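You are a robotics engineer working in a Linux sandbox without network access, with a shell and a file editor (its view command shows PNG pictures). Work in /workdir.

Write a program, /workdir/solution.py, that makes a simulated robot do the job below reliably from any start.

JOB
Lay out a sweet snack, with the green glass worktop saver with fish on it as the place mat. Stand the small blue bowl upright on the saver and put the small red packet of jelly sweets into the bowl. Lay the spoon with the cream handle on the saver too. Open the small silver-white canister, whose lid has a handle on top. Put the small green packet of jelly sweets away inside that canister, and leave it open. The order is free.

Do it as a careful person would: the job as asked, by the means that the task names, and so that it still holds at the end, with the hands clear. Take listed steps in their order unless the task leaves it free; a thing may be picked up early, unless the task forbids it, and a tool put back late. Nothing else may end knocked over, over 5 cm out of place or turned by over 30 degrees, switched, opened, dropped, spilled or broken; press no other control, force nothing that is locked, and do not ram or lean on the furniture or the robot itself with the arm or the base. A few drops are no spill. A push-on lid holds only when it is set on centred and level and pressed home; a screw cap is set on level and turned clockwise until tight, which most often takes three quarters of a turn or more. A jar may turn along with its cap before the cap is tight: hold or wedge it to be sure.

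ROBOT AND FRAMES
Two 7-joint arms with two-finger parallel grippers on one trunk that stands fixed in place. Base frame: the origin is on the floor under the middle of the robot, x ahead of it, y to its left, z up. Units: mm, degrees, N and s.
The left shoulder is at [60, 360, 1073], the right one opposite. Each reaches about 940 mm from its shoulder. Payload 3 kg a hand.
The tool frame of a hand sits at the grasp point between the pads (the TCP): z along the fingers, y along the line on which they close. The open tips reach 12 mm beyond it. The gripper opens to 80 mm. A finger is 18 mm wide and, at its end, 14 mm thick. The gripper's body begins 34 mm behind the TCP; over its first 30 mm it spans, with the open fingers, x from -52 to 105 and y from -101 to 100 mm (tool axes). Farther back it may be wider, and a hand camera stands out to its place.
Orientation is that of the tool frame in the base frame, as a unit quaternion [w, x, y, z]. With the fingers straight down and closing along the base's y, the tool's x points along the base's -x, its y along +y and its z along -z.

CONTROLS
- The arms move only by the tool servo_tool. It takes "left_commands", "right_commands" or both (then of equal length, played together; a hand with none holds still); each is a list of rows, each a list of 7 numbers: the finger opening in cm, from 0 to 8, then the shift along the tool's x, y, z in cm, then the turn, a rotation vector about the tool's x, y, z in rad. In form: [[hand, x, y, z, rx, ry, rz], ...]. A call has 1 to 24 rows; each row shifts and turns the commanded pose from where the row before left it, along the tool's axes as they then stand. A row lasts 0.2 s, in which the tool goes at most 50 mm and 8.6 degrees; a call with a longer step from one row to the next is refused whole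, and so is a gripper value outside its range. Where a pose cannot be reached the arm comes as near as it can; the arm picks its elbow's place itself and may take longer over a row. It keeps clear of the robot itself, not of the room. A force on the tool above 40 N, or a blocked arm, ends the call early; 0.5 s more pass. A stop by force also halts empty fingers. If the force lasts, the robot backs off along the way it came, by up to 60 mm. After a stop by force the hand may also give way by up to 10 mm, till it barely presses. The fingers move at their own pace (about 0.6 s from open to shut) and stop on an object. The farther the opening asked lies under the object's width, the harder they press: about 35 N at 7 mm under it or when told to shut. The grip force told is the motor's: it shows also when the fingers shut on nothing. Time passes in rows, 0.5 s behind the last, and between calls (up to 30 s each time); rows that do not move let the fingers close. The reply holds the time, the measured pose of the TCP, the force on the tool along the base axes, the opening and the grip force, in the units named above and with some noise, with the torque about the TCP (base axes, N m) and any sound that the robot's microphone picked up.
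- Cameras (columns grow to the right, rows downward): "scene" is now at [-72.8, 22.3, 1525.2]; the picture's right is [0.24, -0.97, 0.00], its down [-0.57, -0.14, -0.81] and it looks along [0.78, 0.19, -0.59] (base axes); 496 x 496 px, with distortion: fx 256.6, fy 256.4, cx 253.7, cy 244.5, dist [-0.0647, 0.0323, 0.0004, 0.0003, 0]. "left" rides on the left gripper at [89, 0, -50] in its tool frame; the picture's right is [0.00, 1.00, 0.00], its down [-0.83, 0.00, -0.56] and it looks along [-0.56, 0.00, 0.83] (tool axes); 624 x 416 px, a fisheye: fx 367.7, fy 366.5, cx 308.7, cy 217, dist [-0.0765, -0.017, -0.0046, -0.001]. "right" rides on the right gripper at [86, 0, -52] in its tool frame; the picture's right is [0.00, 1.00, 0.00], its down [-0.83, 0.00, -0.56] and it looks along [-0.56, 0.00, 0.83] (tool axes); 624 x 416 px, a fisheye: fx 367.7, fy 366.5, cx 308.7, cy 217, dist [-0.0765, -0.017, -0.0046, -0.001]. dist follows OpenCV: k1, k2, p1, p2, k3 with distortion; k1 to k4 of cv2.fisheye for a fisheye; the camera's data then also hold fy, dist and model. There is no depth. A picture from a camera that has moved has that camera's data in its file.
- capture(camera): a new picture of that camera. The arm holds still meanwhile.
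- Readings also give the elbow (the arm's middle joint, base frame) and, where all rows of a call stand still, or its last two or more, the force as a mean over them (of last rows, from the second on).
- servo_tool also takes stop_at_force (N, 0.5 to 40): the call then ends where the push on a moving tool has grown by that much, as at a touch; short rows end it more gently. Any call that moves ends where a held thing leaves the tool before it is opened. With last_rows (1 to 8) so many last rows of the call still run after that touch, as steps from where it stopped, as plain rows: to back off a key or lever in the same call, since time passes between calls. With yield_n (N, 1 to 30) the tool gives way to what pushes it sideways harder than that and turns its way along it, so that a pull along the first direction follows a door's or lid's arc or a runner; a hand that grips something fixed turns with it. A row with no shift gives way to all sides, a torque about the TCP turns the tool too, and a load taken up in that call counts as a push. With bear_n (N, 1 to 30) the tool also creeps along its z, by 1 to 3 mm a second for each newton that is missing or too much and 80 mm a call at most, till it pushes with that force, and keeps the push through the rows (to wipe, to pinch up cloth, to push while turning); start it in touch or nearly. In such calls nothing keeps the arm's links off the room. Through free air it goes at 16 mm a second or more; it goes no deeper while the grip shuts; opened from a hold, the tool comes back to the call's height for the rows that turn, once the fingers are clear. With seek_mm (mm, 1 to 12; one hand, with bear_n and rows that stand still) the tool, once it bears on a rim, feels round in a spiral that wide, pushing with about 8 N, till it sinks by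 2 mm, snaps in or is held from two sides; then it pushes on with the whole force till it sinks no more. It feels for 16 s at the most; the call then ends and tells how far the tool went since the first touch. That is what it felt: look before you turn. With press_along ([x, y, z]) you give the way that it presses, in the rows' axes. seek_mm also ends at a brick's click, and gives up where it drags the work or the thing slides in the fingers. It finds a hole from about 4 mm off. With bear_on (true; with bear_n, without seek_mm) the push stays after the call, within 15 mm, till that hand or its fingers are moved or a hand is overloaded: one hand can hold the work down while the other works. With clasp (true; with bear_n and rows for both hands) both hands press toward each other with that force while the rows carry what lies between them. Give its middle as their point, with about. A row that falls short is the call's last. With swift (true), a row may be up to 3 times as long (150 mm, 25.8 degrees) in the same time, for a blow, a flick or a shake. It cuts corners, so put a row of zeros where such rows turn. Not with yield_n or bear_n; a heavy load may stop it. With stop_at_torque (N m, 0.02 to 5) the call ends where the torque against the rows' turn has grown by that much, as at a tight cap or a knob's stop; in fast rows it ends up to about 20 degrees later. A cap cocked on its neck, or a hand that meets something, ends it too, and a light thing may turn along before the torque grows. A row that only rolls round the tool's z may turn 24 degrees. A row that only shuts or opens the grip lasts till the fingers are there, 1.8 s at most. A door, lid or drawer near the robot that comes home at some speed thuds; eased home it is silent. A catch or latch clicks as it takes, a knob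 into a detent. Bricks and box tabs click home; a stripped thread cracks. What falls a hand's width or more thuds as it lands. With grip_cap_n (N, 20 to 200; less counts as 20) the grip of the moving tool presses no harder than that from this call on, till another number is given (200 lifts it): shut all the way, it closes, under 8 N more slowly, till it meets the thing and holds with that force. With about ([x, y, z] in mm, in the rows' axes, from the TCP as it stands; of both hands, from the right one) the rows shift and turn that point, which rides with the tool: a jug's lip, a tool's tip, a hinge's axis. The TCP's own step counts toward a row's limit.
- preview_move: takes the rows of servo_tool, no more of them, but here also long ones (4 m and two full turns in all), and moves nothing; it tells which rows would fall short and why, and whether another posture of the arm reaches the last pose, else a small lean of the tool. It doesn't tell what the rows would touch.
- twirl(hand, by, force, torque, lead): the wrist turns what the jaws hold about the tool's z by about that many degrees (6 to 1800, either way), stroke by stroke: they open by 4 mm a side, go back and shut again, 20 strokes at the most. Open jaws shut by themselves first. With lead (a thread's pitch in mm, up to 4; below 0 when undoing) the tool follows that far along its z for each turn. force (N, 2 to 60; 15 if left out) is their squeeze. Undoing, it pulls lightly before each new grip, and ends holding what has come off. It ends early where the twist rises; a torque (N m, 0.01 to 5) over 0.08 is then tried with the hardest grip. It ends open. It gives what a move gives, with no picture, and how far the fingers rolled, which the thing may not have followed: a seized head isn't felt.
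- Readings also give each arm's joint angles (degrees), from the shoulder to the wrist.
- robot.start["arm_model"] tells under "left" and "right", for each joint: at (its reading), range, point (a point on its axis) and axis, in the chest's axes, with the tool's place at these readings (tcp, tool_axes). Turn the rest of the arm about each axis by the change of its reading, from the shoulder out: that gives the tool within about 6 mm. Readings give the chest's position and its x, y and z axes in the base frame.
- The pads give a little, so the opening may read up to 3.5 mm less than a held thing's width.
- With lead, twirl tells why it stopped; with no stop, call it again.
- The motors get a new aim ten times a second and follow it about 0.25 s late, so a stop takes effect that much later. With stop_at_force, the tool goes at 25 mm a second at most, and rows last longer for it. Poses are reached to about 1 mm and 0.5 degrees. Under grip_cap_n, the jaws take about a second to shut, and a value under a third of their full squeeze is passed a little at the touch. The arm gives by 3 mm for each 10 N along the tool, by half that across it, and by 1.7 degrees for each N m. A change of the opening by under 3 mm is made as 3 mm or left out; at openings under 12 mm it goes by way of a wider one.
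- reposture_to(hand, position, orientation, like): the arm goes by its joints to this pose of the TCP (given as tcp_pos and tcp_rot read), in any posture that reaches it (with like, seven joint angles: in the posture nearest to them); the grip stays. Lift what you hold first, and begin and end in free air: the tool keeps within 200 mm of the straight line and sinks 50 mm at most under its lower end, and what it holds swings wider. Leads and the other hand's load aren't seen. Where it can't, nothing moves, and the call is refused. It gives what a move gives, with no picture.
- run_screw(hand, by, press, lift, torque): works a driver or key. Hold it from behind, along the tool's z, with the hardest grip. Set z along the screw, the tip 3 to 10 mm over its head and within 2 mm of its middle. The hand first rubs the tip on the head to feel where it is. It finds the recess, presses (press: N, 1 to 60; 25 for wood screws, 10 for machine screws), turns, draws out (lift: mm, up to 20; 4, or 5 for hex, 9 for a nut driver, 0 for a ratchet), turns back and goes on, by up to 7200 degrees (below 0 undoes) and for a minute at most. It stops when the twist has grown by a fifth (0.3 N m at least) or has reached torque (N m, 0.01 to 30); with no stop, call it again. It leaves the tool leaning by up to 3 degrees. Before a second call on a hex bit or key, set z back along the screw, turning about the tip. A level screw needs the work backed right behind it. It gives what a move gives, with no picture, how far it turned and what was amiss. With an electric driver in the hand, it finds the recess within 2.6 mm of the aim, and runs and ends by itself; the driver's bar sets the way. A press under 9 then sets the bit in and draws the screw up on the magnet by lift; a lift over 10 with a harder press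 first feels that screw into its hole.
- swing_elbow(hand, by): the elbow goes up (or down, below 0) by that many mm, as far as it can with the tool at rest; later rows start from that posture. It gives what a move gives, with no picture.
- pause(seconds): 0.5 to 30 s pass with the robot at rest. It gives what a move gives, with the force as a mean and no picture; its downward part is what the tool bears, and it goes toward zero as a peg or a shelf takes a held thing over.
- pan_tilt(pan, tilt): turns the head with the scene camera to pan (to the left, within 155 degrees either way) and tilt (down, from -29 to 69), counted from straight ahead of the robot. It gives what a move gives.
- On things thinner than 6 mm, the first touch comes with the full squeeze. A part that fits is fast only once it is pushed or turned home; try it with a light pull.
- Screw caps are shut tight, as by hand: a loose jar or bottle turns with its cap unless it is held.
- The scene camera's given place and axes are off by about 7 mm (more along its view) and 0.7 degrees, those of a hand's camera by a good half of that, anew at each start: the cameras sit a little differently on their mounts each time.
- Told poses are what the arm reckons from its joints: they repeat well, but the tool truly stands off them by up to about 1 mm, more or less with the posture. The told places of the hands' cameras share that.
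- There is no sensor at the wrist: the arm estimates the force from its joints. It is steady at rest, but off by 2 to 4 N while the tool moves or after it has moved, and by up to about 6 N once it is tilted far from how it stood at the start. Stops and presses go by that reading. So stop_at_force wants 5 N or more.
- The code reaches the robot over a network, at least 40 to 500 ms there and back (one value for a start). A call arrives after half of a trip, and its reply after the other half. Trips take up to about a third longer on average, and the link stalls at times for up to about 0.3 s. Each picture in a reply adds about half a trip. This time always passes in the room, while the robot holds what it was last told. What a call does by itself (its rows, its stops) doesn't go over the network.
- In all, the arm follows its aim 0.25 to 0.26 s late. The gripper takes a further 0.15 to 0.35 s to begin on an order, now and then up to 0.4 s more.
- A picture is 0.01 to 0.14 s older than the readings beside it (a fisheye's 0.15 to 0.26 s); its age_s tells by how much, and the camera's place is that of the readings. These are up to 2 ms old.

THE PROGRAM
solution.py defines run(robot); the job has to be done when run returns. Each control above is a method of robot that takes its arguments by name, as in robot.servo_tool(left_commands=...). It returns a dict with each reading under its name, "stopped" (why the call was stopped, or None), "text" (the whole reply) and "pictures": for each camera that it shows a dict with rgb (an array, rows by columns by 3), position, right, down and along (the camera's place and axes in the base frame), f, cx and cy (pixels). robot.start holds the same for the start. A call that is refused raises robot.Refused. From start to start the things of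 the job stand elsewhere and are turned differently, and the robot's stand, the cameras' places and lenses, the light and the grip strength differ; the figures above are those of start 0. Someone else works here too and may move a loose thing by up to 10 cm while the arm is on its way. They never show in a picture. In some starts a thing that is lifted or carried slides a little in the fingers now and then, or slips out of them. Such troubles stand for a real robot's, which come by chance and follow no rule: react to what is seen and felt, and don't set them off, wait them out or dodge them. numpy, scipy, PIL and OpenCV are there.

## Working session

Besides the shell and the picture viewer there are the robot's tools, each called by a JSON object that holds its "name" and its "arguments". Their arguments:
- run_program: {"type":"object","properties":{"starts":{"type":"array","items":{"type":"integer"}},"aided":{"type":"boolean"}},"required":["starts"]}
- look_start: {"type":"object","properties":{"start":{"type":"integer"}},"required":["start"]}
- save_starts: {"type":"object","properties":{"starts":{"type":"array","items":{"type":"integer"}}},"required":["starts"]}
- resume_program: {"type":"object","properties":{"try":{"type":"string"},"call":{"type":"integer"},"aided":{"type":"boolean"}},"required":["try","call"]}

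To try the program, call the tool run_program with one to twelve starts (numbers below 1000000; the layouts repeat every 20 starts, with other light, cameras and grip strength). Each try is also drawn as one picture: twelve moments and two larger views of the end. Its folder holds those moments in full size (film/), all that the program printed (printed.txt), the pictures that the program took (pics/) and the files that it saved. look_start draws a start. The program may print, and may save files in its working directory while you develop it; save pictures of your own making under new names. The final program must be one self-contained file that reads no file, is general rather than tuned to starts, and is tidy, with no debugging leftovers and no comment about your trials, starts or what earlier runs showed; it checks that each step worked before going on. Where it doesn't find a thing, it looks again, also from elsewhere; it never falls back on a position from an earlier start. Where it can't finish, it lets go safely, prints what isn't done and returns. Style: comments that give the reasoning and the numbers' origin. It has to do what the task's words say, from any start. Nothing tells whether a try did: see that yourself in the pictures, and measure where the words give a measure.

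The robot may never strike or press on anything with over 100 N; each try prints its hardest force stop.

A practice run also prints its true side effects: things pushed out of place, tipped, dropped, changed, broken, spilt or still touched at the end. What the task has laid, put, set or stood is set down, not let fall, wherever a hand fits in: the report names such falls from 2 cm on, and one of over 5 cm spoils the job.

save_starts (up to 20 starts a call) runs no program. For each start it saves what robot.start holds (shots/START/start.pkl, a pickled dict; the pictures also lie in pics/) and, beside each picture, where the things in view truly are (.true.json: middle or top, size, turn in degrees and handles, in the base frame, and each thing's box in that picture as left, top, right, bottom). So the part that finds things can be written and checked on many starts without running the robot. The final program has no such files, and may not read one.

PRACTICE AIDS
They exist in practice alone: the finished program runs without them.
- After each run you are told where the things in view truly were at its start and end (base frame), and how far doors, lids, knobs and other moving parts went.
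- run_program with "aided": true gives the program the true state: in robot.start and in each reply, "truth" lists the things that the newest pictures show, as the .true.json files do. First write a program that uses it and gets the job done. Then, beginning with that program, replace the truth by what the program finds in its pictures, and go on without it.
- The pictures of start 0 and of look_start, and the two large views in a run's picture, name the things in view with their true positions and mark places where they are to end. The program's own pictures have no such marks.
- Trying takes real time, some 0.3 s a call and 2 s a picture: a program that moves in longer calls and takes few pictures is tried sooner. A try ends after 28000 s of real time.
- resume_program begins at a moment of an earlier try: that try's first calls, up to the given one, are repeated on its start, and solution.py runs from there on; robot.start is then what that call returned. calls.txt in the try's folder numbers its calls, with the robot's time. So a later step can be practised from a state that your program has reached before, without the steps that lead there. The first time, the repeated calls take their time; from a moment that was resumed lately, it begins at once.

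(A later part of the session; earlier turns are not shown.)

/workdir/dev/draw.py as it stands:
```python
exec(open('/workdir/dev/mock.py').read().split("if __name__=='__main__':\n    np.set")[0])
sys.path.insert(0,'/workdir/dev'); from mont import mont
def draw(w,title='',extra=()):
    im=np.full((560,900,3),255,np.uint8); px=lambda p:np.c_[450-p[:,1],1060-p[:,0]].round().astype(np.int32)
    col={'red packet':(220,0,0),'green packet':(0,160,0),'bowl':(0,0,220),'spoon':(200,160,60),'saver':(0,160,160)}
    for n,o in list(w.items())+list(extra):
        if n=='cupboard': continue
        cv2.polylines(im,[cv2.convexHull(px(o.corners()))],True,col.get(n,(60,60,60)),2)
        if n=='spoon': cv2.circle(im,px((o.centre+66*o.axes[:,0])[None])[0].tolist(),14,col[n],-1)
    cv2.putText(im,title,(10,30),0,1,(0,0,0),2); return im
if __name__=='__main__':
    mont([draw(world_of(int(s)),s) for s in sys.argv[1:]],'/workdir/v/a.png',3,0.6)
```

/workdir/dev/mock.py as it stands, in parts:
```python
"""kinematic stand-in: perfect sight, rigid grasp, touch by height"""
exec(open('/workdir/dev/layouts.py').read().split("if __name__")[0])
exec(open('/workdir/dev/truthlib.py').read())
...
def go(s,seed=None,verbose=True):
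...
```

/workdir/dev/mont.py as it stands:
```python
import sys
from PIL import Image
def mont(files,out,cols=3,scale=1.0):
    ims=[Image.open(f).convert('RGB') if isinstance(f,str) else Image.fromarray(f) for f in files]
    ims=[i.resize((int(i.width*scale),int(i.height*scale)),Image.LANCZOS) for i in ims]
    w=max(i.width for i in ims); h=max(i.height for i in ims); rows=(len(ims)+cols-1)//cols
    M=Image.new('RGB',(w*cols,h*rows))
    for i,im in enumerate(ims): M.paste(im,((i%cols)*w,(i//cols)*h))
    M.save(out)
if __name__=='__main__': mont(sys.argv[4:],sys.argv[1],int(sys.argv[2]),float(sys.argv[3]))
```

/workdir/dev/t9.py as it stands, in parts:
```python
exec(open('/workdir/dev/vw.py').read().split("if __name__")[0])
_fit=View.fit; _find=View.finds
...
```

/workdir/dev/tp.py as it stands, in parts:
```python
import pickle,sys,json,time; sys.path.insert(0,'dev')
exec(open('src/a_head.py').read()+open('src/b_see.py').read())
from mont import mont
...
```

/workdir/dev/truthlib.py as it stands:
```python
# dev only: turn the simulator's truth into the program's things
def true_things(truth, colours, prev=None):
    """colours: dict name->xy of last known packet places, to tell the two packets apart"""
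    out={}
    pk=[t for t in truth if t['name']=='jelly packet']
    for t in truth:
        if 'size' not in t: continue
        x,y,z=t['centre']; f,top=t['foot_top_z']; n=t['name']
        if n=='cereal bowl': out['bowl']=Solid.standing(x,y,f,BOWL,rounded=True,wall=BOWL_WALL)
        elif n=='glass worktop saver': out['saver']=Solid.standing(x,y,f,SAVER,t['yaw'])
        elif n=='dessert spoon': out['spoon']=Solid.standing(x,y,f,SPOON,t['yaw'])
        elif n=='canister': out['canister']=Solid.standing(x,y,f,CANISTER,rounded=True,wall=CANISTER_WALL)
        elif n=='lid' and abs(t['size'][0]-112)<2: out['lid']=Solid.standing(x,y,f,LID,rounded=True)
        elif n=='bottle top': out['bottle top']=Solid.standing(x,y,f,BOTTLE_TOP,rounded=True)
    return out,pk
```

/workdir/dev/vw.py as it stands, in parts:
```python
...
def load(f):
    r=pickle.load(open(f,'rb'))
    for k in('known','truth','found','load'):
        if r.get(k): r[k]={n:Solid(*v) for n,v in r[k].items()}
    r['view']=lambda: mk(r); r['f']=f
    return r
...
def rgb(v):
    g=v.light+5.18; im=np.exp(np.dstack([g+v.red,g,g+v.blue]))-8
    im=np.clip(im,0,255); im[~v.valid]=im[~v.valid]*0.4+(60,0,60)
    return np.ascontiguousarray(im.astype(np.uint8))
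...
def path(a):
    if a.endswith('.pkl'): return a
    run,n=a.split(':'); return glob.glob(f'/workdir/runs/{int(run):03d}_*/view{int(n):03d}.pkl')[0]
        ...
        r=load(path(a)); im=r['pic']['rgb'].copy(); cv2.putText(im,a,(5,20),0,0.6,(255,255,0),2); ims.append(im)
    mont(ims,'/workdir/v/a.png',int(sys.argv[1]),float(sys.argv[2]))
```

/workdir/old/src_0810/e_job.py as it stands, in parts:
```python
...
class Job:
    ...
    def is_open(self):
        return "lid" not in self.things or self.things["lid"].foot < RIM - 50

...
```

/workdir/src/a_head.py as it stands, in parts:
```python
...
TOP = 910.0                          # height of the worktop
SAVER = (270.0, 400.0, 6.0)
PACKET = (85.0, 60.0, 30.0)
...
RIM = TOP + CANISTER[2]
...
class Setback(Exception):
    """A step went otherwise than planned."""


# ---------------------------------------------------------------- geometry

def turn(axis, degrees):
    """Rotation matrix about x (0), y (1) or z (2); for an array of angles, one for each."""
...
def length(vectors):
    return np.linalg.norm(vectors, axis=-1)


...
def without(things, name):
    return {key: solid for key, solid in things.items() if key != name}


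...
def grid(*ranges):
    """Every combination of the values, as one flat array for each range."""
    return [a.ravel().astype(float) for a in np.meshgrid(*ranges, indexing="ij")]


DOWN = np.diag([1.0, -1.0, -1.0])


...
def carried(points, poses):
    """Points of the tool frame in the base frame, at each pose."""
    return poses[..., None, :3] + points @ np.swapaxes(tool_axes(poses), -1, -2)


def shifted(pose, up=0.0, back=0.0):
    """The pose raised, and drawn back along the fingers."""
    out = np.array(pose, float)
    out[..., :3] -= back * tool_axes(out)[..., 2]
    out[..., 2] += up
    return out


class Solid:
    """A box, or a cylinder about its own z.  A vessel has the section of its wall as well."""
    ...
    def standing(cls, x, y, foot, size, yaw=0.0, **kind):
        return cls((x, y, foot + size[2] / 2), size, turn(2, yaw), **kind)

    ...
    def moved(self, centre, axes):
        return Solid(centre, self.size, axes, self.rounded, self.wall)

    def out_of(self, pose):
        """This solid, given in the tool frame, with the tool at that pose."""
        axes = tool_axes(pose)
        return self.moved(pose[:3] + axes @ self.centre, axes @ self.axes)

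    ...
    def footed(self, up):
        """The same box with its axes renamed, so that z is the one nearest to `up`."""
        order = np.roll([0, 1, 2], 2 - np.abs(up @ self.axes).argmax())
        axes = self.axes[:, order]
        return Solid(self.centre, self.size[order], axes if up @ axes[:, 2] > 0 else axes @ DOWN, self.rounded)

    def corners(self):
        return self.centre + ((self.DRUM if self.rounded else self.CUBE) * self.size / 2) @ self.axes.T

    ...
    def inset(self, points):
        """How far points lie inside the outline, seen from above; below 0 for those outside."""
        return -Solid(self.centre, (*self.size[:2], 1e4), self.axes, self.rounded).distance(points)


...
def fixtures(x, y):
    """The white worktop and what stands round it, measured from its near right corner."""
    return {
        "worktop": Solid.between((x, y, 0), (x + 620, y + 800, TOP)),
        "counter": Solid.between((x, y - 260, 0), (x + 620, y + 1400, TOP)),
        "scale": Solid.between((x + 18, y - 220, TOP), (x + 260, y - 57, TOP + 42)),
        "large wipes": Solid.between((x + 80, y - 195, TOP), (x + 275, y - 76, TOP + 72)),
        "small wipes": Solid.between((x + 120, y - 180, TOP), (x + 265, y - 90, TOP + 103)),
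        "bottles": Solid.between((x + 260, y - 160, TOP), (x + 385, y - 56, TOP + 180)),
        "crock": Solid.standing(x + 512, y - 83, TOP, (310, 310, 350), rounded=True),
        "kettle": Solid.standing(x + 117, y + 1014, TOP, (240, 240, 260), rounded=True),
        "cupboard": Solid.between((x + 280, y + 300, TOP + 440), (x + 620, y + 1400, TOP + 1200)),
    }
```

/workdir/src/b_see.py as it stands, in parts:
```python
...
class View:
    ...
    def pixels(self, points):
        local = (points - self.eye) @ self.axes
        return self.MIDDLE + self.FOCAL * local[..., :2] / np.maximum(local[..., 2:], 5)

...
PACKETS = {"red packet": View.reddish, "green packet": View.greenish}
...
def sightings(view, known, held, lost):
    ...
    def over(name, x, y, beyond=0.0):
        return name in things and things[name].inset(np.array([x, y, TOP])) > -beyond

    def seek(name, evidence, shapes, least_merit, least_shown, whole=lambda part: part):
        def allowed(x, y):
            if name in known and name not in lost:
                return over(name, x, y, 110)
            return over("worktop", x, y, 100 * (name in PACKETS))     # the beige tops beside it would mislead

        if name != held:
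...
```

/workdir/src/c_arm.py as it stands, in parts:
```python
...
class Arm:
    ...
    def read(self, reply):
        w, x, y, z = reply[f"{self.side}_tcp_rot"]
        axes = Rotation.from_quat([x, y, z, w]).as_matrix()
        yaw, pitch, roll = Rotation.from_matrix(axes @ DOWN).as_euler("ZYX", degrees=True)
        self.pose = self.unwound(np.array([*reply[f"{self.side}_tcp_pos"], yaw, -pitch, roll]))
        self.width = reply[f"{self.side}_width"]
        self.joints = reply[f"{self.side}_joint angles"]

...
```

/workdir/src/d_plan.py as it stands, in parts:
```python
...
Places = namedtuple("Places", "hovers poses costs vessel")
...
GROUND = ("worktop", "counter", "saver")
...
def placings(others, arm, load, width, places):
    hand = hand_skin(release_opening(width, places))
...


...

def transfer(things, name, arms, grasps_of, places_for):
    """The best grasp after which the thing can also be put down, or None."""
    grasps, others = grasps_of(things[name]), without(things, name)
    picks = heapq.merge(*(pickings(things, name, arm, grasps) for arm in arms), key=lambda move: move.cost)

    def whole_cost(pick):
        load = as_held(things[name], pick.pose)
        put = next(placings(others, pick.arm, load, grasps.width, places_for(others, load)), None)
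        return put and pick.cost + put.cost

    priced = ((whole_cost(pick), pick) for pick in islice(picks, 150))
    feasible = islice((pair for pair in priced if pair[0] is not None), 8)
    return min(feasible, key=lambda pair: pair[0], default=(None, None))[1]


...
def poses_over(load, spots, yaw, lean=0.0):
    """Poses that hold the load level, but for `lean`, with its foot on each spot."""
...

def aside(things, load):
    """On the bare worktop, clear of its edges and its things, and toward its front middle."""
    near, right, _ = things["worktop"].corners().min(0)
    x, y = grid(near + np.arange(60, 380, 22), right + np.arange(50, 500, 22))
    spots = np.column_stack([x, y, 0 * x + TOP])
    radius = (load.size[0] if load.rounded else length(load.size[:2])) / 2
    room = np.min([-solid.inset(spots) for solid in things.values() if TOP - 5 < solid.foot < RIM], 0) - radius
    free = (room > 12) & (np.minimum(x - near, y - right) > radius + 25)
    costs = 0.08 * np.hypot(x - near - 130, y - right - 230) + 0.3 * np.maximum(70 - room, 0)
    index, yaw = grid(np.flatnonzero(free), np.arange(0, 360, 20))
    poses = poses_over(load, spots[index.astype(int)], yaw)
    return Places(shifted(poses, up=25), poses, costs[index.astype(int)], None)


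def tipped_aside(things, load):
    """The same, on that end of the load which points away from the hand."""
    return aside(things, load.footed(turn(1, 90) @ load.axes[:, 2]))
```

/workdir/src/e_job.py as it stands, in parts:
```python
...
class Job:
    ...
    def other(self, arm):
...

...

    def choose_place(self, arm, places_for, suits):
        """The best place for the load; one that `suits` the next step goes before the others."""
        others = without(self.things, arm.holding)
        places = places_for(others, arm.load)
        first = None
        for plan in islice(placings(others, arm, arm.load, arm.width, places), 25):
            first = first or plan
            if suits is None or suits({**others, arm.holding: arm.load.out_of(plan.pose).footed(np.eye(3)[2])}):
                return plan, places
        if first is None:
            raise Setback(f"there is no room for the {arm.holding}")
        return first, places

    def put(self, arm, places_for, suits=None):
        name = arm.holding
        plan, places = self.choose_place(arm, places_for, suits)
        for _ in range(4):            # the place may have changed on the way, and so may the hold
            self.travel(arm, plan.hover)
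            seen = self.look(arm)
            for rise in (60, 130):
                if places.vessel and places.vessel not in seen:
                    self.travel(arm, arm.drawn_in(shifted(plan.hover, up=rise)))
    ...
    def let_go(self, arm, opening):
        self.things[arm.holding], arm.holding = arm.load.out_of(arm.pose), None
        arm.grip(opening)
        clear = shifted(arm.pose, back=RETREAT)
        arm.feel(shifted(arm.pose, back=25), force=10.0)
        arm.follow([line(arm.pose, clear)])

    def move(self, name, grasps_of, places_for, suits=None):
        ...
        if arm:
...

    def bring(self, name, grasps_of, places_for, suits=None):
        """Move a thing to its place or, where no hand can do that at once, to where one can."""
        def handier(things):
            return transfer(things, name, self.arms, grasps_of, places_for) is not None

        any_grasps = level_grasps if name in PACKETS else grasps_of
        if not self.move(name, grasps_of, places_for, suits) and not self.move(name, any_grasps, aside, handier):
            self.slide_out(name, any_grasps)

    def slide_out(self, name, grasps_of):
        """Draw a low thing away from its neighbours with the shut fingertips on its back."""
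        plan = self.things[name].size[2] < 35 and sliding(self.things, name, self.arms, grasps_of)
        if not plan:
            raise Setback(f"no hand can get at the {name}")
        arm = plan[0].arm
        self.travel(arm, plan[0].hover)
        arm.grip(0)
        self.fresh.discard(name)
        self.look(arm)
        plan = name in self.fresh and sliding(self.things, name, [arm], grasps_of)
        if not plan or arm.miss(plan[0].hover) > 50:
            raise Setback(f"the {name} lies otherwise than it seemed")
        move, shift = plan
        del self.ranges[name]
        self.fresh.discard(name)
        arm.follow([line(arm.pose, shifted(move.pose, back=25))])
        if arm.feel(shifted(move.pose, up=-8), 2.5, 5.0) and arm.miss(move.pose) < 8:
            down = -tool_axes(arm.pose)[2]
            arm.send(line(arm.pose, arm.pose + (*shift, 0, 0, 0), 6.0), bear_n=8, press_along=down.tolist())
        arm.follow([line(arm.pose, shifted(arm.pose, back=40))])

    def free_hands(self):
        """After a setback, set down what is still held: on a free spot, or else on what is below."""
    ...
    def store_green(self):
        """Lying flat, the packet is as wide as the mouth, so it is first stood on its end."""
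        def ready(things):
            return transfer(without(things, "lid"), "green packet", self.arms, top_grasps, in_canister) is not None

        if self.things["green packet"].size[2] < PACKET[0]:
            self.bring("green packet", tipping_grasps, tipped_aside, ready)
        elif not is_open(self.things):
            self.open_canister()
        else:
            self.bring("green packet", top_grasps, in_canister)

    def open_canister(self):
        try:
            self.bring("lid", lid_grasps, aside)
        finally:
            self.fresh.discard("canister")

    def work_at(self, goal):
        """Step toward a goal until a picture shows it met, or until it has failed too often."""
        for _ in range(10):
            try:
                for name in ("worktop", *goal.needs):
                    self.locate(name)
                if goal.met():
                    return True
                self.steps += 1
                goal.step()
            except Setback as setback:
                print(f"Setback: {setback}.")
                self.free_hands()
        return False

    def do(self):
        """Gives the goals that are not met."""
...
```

```bash
cd /workdir; cat > dev/t12.py <<'EOF'
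exec(open('/workdir/dev/vw.py').read().split("if __name__")[0])
ims=[]
for a in sys.argv[1:]:
    r=load(path(a)); v=r['view'](); cx,cy=r['corner']
    xs,ys=np.arange(700,-80,-2.)+cx,np.arange(1100,-300,-2.)+cy
    uv=v.pixels(np.column_stack(grid(xs,ys,[TOP]))).reshape(len(xs),len(ys),2).astype(np.float32)
    im=cv2.remap(rgb(v),uv,None,cv2.INTER_LINEAR); cv2.rectangle(im,(150,40),(550,350),(255,255,0),1); cv2.putText(im,a,(5,20),0,0.6,(255,255,0),2); ims.append(im)
mont(ims,'/workdir/v/a.png',2,1)
EOF
python3 dev/t12.py 8:7 0:70 0:180 0:121 0:280 0:301
cat > dev/t13.py <<'EOF'
exec(open('/workdir/dev/mock.py').read().split("if __name__=='__main__':\n    np.set")[0])
np.set_printoptions(suppress=True,linewidth=200,legacy='1.25')
import builtins
T0=time.time()
def traced(name):
    f=globals()[name]
    def g(*a,**k):
        t=time.time(); o=f(*a,**k); dt=time.time()-t
        if dt>1.5 or name=='sliding': print(f'  [{time.time()-T0:.0f}] {name} {a[1]} {dt:.1f}s ->',None if o is None else 'ok',flush=True)
        return o
    globals()[name]=g
traced('transfer'); traced('sliding')
class L(list):
    def append(s,x): print(x,flush=True); list.append(s,x)
_M=Mock
class Mock(_M):
    def __setattr__(m,k,v): object.__setattr__(m,k,L() if k=='log' else v)
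go(int(sys.argv[1]),int(sys.argv[2]) if len(sys.argv)>2 else None,False)
EOF
timeout 150 python3 dev/t13.py 6 2>&1 | cut -c1-260 | head -60
```

```text
  [2] sliding spoon 1.8s -> ok
  [3] sliding spoon 0.3s -> ok
press spoon l [603.  25. 931. 135. -10.   0.]
take spoon l [566. -22. 926.  78.  12.  -0.]
put spoon l [630. 428. 930.  15.  12.  -0.] fall -2
take bowl l [836. 349. 957.  90.  -0. -21.]
put bowl l [603. 266. 961. 105.  -0. -21.] fall -2
  [7] transfer red packet 1.7s -> ok
  [9] transfer red packet 1.8s -> ok
take red packet r [ 718.  -94.  931. -104.  -12.    0.]
put red packet r [ 796. -128.  929. -100.  -12.    0.] fall -2
take red packet r [ 791. -156.  931. -100.   -0.    0.]
put red packet r [ 769. -156.  929. -100.    0.    0.] fall -2
take red packet r [ 769. -156.  931. -100.   -0.    0.]
put red packet r [ 769. -156.  929. -100.    0.   -0.] fall -2
take red packet r [ 769. -156.  931. -100.    0.   -0.]
```

View /workdir/v/a.png

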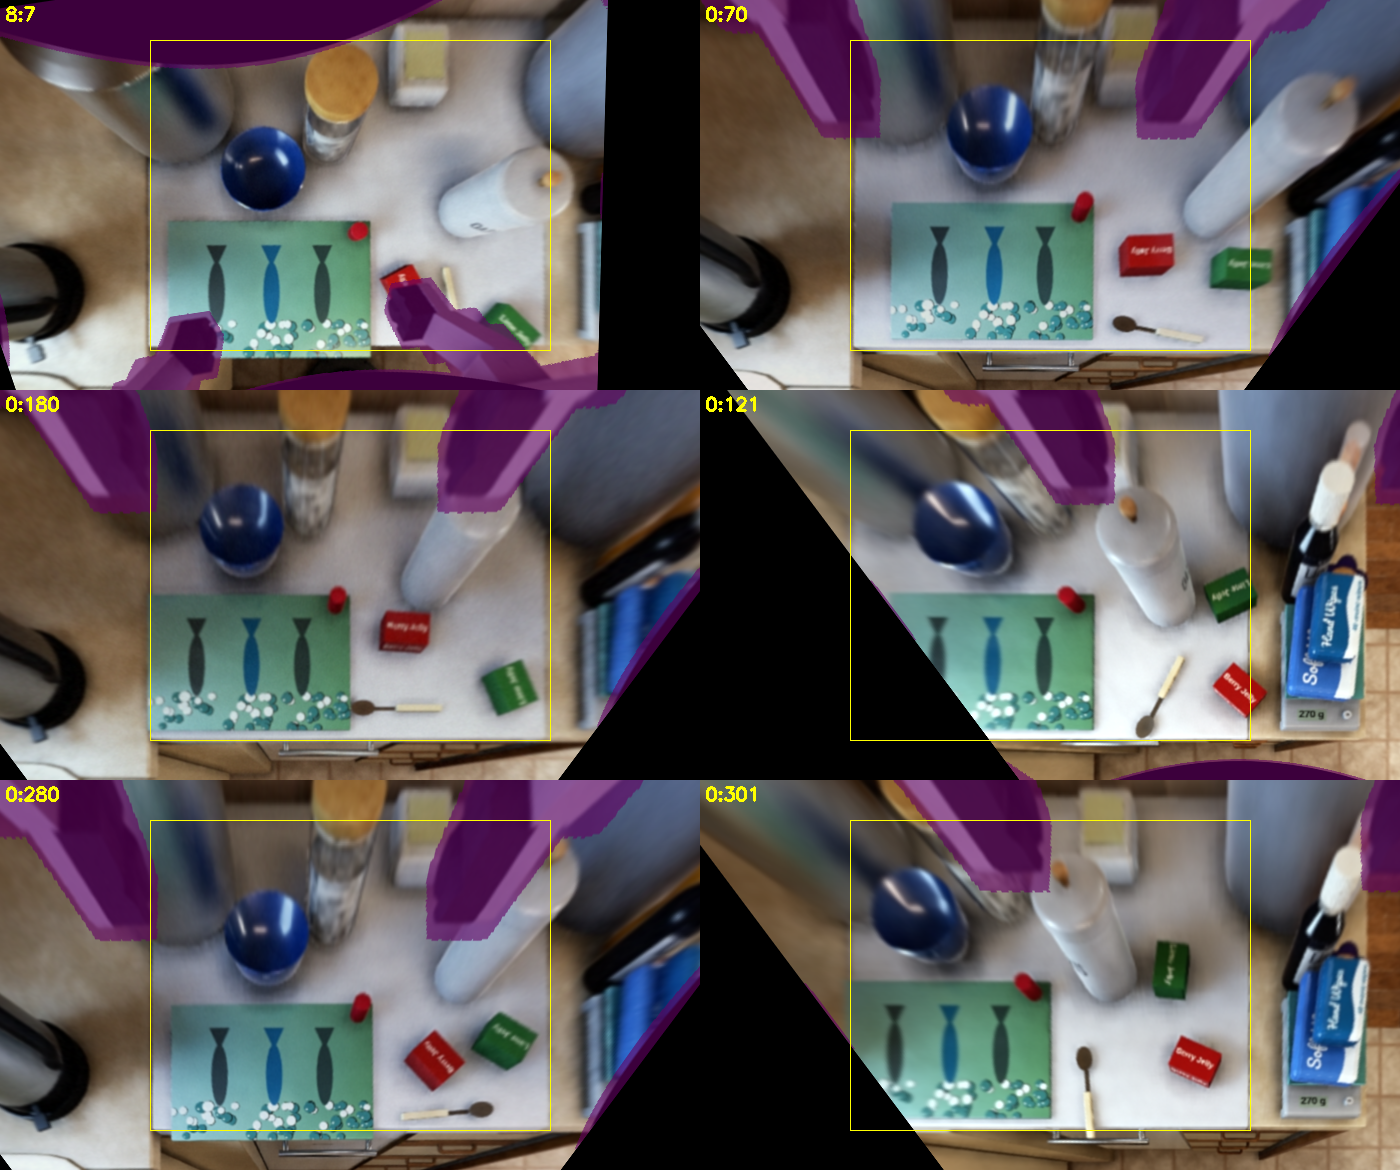

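```bash
cd /workdir; python3 - <<'EOF'
p='src/a_head.py'; s=open(p).read()
s=s.replace('''        "kettle":''','''        "pot": Solid.standing(x + 490, y + 750, TOP, (230, 230, 260), rounded=True),
        "kettle":''')
open(p,'w').write(s)
p='src/b_see.py'; s=open(p).read()
s=s.replace('''            return over("worktop", x, y, 100 * (name in PACKETS))     # the beige tops beside it would mislead
''','''            # Only the packets' colours are not mimicked by the beige tops or by the back row.
            return over("worktop", x, y, 100) if name in PACKETS else over("worktop", x, y, -10) and (x < 1020 or name == "jar")
''')
open(p,'w').write(s)
EOF
python3 dev/draw.py 6 7 8 9 14 12
```

```text
(no output)
```

View /workdir/v/a.png

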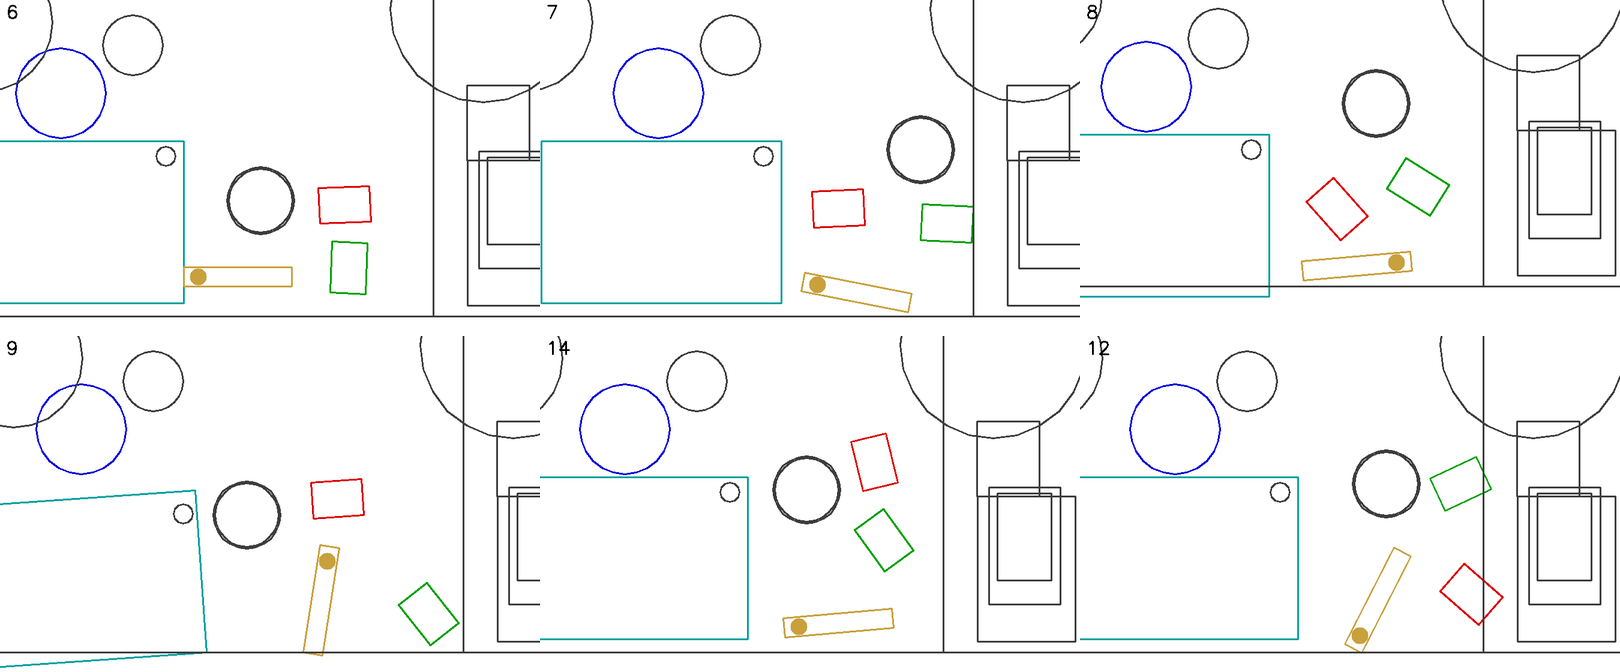

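```bash
cd /workdir; python3 - <<'EOF'
p='src/a_head.py'; s=open(p).read()
s=s.replace('''        "pot": Solid.standing(x + 490, y + 750, TOP, (230, 230, 260), rounded=True),
''','')
s=s.replace('''    """A step went otherwise than planned."""
''','''    """A step went otherwise than planned."""


class Impasse(Setback):
    """A step cannot be done until other things have been moved."""
''')
open(p,'w').write(s)

p='src/d_plan.py'; s=open(p).read()
a=s.index("def aside("); b=s.index("def tipped_aside(")
s=s[:a]+'''def aside(things, load):
    """On the worktop, clear of its edges and its things, and toward its front middle.

    A packet is only set down for a while, so it may go on the saver as well.
    """
    near, right, _ = things["worktop"].corners().min(0)
    x, y, yaw = grid(near + np.arange(50, 380, 22), right + np.arange(50, 560, 22), np.arange(0, 360, 20))
    spots = np.column_stack([x, y, 0 * x + TOP])
    raised = (things["saver"].inset(spots) > 0) & (not load.rounded)
    spots[:, 2] += SAVER[2] * raised
    poses = poses_over(load, spots, yaw)
    outline = carried(load.corners(), poses)
    on_saver, off_saver = things["saver"].inset(outline).min(1) > 0, things["saver"].inset(outline).max(1) < -10
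    free = np.where(raised, on_saver, off_saver) & (things["worktop"].inset(outline).min(1) > 18)
    room = np.min([-solid.inset(spots) for solid in things.values() if TOP - 5 < solid.foot < RIM < solid.top + 129], 0)
    free &= room > load.size[:2].min() / 2 + 12
    costs = 0.08 * np.hypot(x - near - 130, y - right - 230) + 0.3 * np.maximum(120 - room, 0) + 10 * raised
    return Places(shifted(poses[free], up=25), poses[free], costs[free], None)


'''+s[b:]
s=s.replace("for solid in things.values() if TOP - 5 < solid.foot < RIM < solid.top + 129], 0)","for name, solid in things.items() if name not in GROUND and solid.foot < RIM], 0)")
s=s.replace('''def transfer(things, name, arms, grasps_of, places_for):
    """The best grasp after which the thing can also be put down, or None."""''','''def transfer(things, name, arms, grasps_of, places_for, among=8):
    """The best of the first few grasps after which the thing can also be put down, or None."""''').replace("if pair[0] is not None), 8)","if pair[0] is not None), among)")
open(p,'w').write(s)

p='src/e_job.py'; s=open(p).read()
a=s.index("    def choose_place("); b=s.index("    def put(")
s=s[:a]+'''    def choose_place(self, arm, places_for, suits):
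        """The best place for the load; one that `suits` the next step goes before the others."""
        others = without(self.things, arm.holding)
        places = places_for(others, arm.load)
        tried = []
        for plan in islice(placings(others, arm, arm.load, arm.width, places), 600):
            if len(tried) < 30 and all(length(plan.pose - other.pose) > 35 for other in tried):
                if suits({**others, arm.holding: arm.load.out_of(plan.pose).footed(np.eye(3)[2])}):
                    return plan, places
                tried.append(plan)
        if not tried:
            raise Setback(f"there is no room for the {arm.holding}")
        return tried[0], places

'''+s[b:]
s=s.replace("suits=None","suits=bool")
s=s.replace('''        def handier(things):
            return transfer(things, name, self.arms, grasps_of, places_for) is not None

        any_grasps = level_grasps if name in PACKETS else grasps_of
        if not self.move(name, grasps_of, places_for, suits) and not self.move(name, any_grasps, aside, handier):
            self.slide_out(name, any_grasps)
''','''        handier = self.allows(name, grasps_of, places_for)
        any_grasps = level_grasps if name in PACKETS else grasps_of
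        if self.move(name, grasps_of, places_for, suits):
            return
        if not self.move(name, any_grasps, aside, handier):
            self.slide_out(name, any_grasps)
        elif not handier(self.things):
            raise Impasse(f"there is no handy place for the {name}")

    def allows(self, name, grasps_of, places_for, gone=None):
        """A test of whether an arrangement of things allows that move, once `gone` is out of the way."""
        return lambda things: transfer(without(things, gone), name, self.arms, grasps_of, places_for, 1) is not None
''')
s=s.replace('raise Setback(f"no hand can get at','raise Impasse(f"no hand can get at')
s=s.replace("self.things[arm.holding], arm.holding = arm.load.out_of(arm.pose), None","self.things[arm.holding], arm.holding = arm.load.out_of(arm.pose).footed(UP), None").replace("footed(np.eye(3)[2])","footed(UP)")
a=s.index("        def ready(things):"); b=s.index("    def work_at(")
s=s[:a]+'''        if self.things["green packet"].size[2] < PACKET[0]:
            self.bring("green packet", tipping_grasps, tipped_aside, self.allows("green packet", top_grasps, in_canister, "lid"))
        elif not is_open(self.things):
            self.open_canister(self.allows("green packet", top_grasps, in_canister))
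        else:
            self.bring("green packet", top_grasps, in_canister)

    def open_canister(self, suits=bool):
        try:
            self.bring("lid", lid_grasps, aside, suits)
        finally:
            self.fresh.discard("canister")

'''+s[b:]
s=s.replace('''                self.free_hands()
        return False''','''                self.free_hands()
                if isinstance(setback, Impasse):
                    break
        return False''')
open(p,'w').write(s)
p='src/a_head.py'; s=open(p).read()
s=s.replace("DOWN = np.diag([1.0, -1.0, -1.0])\n","UP = np.array([0.0, 0.0, 1.0])\nDOWN = np.diag([1.0, -1.0, -1.0])        # tool axes with the fingers down and the camera ahead\n")
s=s.replace('''        order = np.roll([0, 1, 2], 2 - np.abs(up @ self.axes).argmax())
        axes = self.axes[:, order]
        return Solid(self.centre, self.size[order], axes if up @ axes[:, 2] > 0 else axes @ DOWN, self.rounded)''','''        order = np.roll([0, 1, 2], 2 - np.abs(up @ self.axes).argmax())
        axes = self.axes[:, order]
        return Solid(self.centre, self.size[order], axes if up @ axes[:, 2] > 0 else axes @ DOWN, self.rounded, self.wall)''')
open(p,'w').write(s)
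EOF
(timeout 250 python3 dev/t13.py 6 2>&1 | cut -c1-200 | head -60 > /tmp/m6.txt) & (timeout 250 python3 dev/mock.py 7 8 9 2>&1 | cut -c1-200 > /tmp/m7.txt); wait; cat /tmp/m6.txt /tmp/m7.txt
```

```text
  [4] sliding spoon 2.7s -> ok
  [4] sliding spoon 0.4s -> ok
press spoon l [603.  25. 931. 135. -10.   0.]
take spoon l [566. -22. 926.  78.  12.  -0.]
put spoon l [630. 428. 930.  15.  12.  -0.] fall -2
take bowl l [836. 349. 957.  90.  -0. -21.]
put bowl l [603. 266. 961. 105.  -0. -21.] fall -2
  [11] transfer red packet 2.2s -> ok
  [13] transfer red packet 2.0s -> ok
take red packet r [ 718.  -94.  931. -104.  -12.    0.]
put red packet r [ 786. -128.  929. -100.  -12.    0.] fall -2
Setback: there is no handy place for the red packet.
  [62] transfer green packet 1.6s -> ok
  [64] transfer green packet 1.6s -> ok
take green packet l [ 594. -130.  928.   -2.   45.    0.]
put green packet l [ 602. -112.  971.  180.  -45.    0.] fall -2
take lid r [ 725.   16. 1074.  -10.   28.   -0.]
put lid r [ 890. -156.  951.   -0.   28.    0.] fall -2
take green packet r [ 605. -112.  992.  -90.    8.    0.]
put green packet r [ 726.   16. 1017.   20.    8.    0.] fall 25
  [71] transfer red packet 1.9s -> ok
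  [73] transfer red packet 1.5s -> ok
take red packet r [ 776. -186.  931. -108.   -0.    0.]
put red packet r [ 600. -141.  929. -100.   -0.    0.] fall -2
take red packet l [ 605. -112.  931.   80.   -0.    0.]
put red packet l [670. 284. 956.  80.  -0.   0.] fall -1
== 6 None unmet [] sim 315s calls 125 pics 29 cpu 76s takes 8
ROUTE left [ 520.  470. 1280.   19.   42.    0.] [710.  21. 997. 240.  40.   0.] None
   1100 rise strain 0.18 {}
   1100 cross strain 1.02 {'cupboard': (333.0, -18.0, 13.0)}
   1100 sink strain 0.58 {'cupboard': (13.0, 13.0, 113.0)}
   1200 rise strain 0.18 {}
   1200 cross strain 1.02 {'cupboard': (333.0, -21.0, -21.0)}
   1200 sink strain 1.02 {'cupboard': (-21.0, -32.0, 113.0)}
   1300 rise strain 0.19 {}
   1300 cross strain 1.03 {}
   1300 sink strain 1.02 {'cupboard': (29.0, -32.0, 113.0)}
== 7 None unmet ['ABORT'] sim 142s calls 55 pics 14 cpu 19s takes 4
   take spoon l [569. -99. 924.  79.  -0.   0.]
   put spoon l [668. 348. 928.  -0.  -0.   0.] fall -2
   take bowl l [836. 253. 957.  90.  -0. -21.]
   put bowl l [601. 188. 961.  90.  -0. -21.] fall -2
   take red packet l [713. -47. 931.  93. -12.   0.]
   put red packet l [670. 188. 956.  90. -12.   0.] fall -1
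   take green packet r [ 688. -228.  931. -115.    0.    0.]
   put green packet r [ 671.  -46.  929. -120.   -0.    0.] fall -2
== 8 None unmet [] sim 237s calls 90 pics 21 cpu 24s takes 6
   take spoon l [613.  39. 924.  95.  -0.   0.]
   put spoon l [651. 435. 928. 180.  -0.   0.] fall -2
   take bowl l [847. 340. 957.  90.   0. -21.]
   put bowl l [612. 275. 961.  90.  -0. -21.] fall -2
   take red packet l [712.  22. 931.  42.  -0.   0.]
   put red packet l [681. 275. 956.  40.  -0.   0.] fall -1
   take green packet r [ 735. -135.  928.   80.   40.    0.]
   put green packet r [696.   4. 975. 180. -50.   0.] fall -2
   take lid r [ 886.  -44. 1074.   20.   42.    0.]
   put lid r [ 697. -129.  951.   20.   42.    0.] fall -2
   take green packet r [699.   4. 992.  98.  40.   0.]
   put green packet r [ 888.  -43. 1035.   20.   40.    0.] fall 43
== 9 None unmet [] sim 239s calls 93 pics 21 cpu 13s takes 6
   take spoon l [598. -82. 924.  -9.  -0.   0.]
   put spoon l [625. 413. 928.   4.  -0.   0.] fall -2
   take bowl l [836. 315. 957.  90.  -0. -21.]
   put bowl l [581. 215. 961. 124.  -0. -21.] fall -2
   take red packet r [ 790. -122.  931.   94.   24.    0.]
   put red packet r [631. 247. 956.  40.  24.   0.] fall -1
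   take green packet r [ 613. -252.  928. -142.   40.    0.]
   put green packet r [ 648.  -99.  971. -100.  -50.   -0.] fall -2
   take lid r [ 761.   39. 1074.   10.   28.   -0.]
   put lid r [ 802. -140.  951.    0.   28.   -0.] fall -2
   take green packet l [649. -96. 992. -10.   8.   0.]
   put green packet l [ 762.   39. 1017.  -20.    8.   -0.] fall 25
```

```bash
cd /workdir; cat dev/fx.py; cat dev/cam.py; python3 dev/mont.py v/a.png 3 1.25 shots/0/pics/000_scene.png shots/7/pics/000_scene.png shots/8/pics/000_scene.png
```

```text
exec(open('/workdir/dev/layouts.py').read().split("if __name__")[0])
sys.path.insert(0,'/workdir/dev'); from mont import mont
LAY=json.load(open('/workdir/dev/layouts.json'))
def wire(im,proj,o,col):
    c=o.corners()
    if o.rounded: ed=[(i,(i+1)%24) for i in range(24)]+[(24+i,24+(i+1)%24) for i in range(24)]
    else: ed=[(i,j) for i in range(8) for j in range(i) if bin(i^j).count('1')==1]
    for i,j in ed: cv2.polylines(im,[(proj(np.linspace(c[i],c[j],12))*16).astype(np.int32)],False,col,1,cv2.LINE_AA,4)
if __name__=='__main__':
  out=[]
  for s in (11,12,15,14):
    d=pickle.load(open(f'/workdir/shots/{s}/start.pkl','rb')); pic=d['pictures']['right']; a=Arm(Stub(d),'right')
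    eye=pic['position']+tool_axes(a.pose)@a.camera_shift
    im=cv2.resize(pic['rgb'],None,fx=3,fy=3,interpolation=cv2.INTER_CUBIC); proj=lambda p:fisheye(pic,p-eye)*3+1
    f=fixtures(*LAY[str(s)]['corner'])
    for n,col in(('scale',(255,0,0)),('wipes',(0,255,0)),('bottles',(255,255,0))): wire(im,proj,f[n],col)
    u,v=proj(f['wipes'].centre).astype(int); out.append(im[max(v-400,0):v+350,max(u-350,0):u+400])
  mont(out,'/workdir/v/a.png',2,1)
import numpy as np, cv2
def basis(pic): return np.array([pic['right'],pic['down'],pic['along']],float)
def project(pic,P):
    c=(np.asarray(P,float)-pic['position'])@basis(pic).T
    k=pic['dist']
    if pic['model']=='fisheye':
        r=np.hypot(c[...,0],c[...,1])+1e-9; th=np.arctan2(r,c[...,2]); t2=th*th
        s=th*(1+t2*(k[0]+t2*(k[1]+t2*(k[2]+t2*k[3]))))/r
        x,y=c[...,0]*s,c[...,1]*s
    else:
        a,b=c[...,0]/c[...,2],c[...,1]/c[...,2]; r2=a*a+b*b; s=1+r2*(k[0]+r2*(k[1]+r2*k[4]))
        x=a*s+2*k[2]*a*b+k[3]*(r2+2*a*a); y=b*s+k[2]*(r2+2*b*b)+2*k[3]*a*b
    return np.stack([pic['f']*x+pic['cx'],pic['fy']*y+pic['cy']],-1)
def rays(pic,uv):
    uv=np.asarray(uv,float).reshape(-1,1,2); K=np.array([[pic['f'],0,pic['cx']],[0,pic['fy'],pic['cy']],[0,0,1]])
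    n=(cv2.fisheye.undistortPoints(uv,K,np.array(pic['dist'],float)) if pic['model']=='fisheye' else cv2.undistortPoints(uv,K,np.array(pic['dist'],float))).reshape(-1,2)
    d=np.c_[n,np.ones(len(n))]@basis(pic); return d/np.linalg.norm(d,axis=1,keepdims=True)
def onplane(pic,uv,z):
    d=rays(pic,uv); return pic['position']+d*((z-pic['position'][2])/d[:,2])[:,None]
def ortho(pic,origin,ex,ey,nx,ny,res):
    g=np.asarray(origin,float)+np.arange(nx)[None,:,None]*res*np.array(ex,float)+np.arange(ny)[:,None,None]*res*np.array(ey,float)
    uv=project(pic,g).astype(np.float32); return cv2.remap(pic['rgb'],uv[...,0],uv[...,1],cv2.INTER_CUBIC)
```

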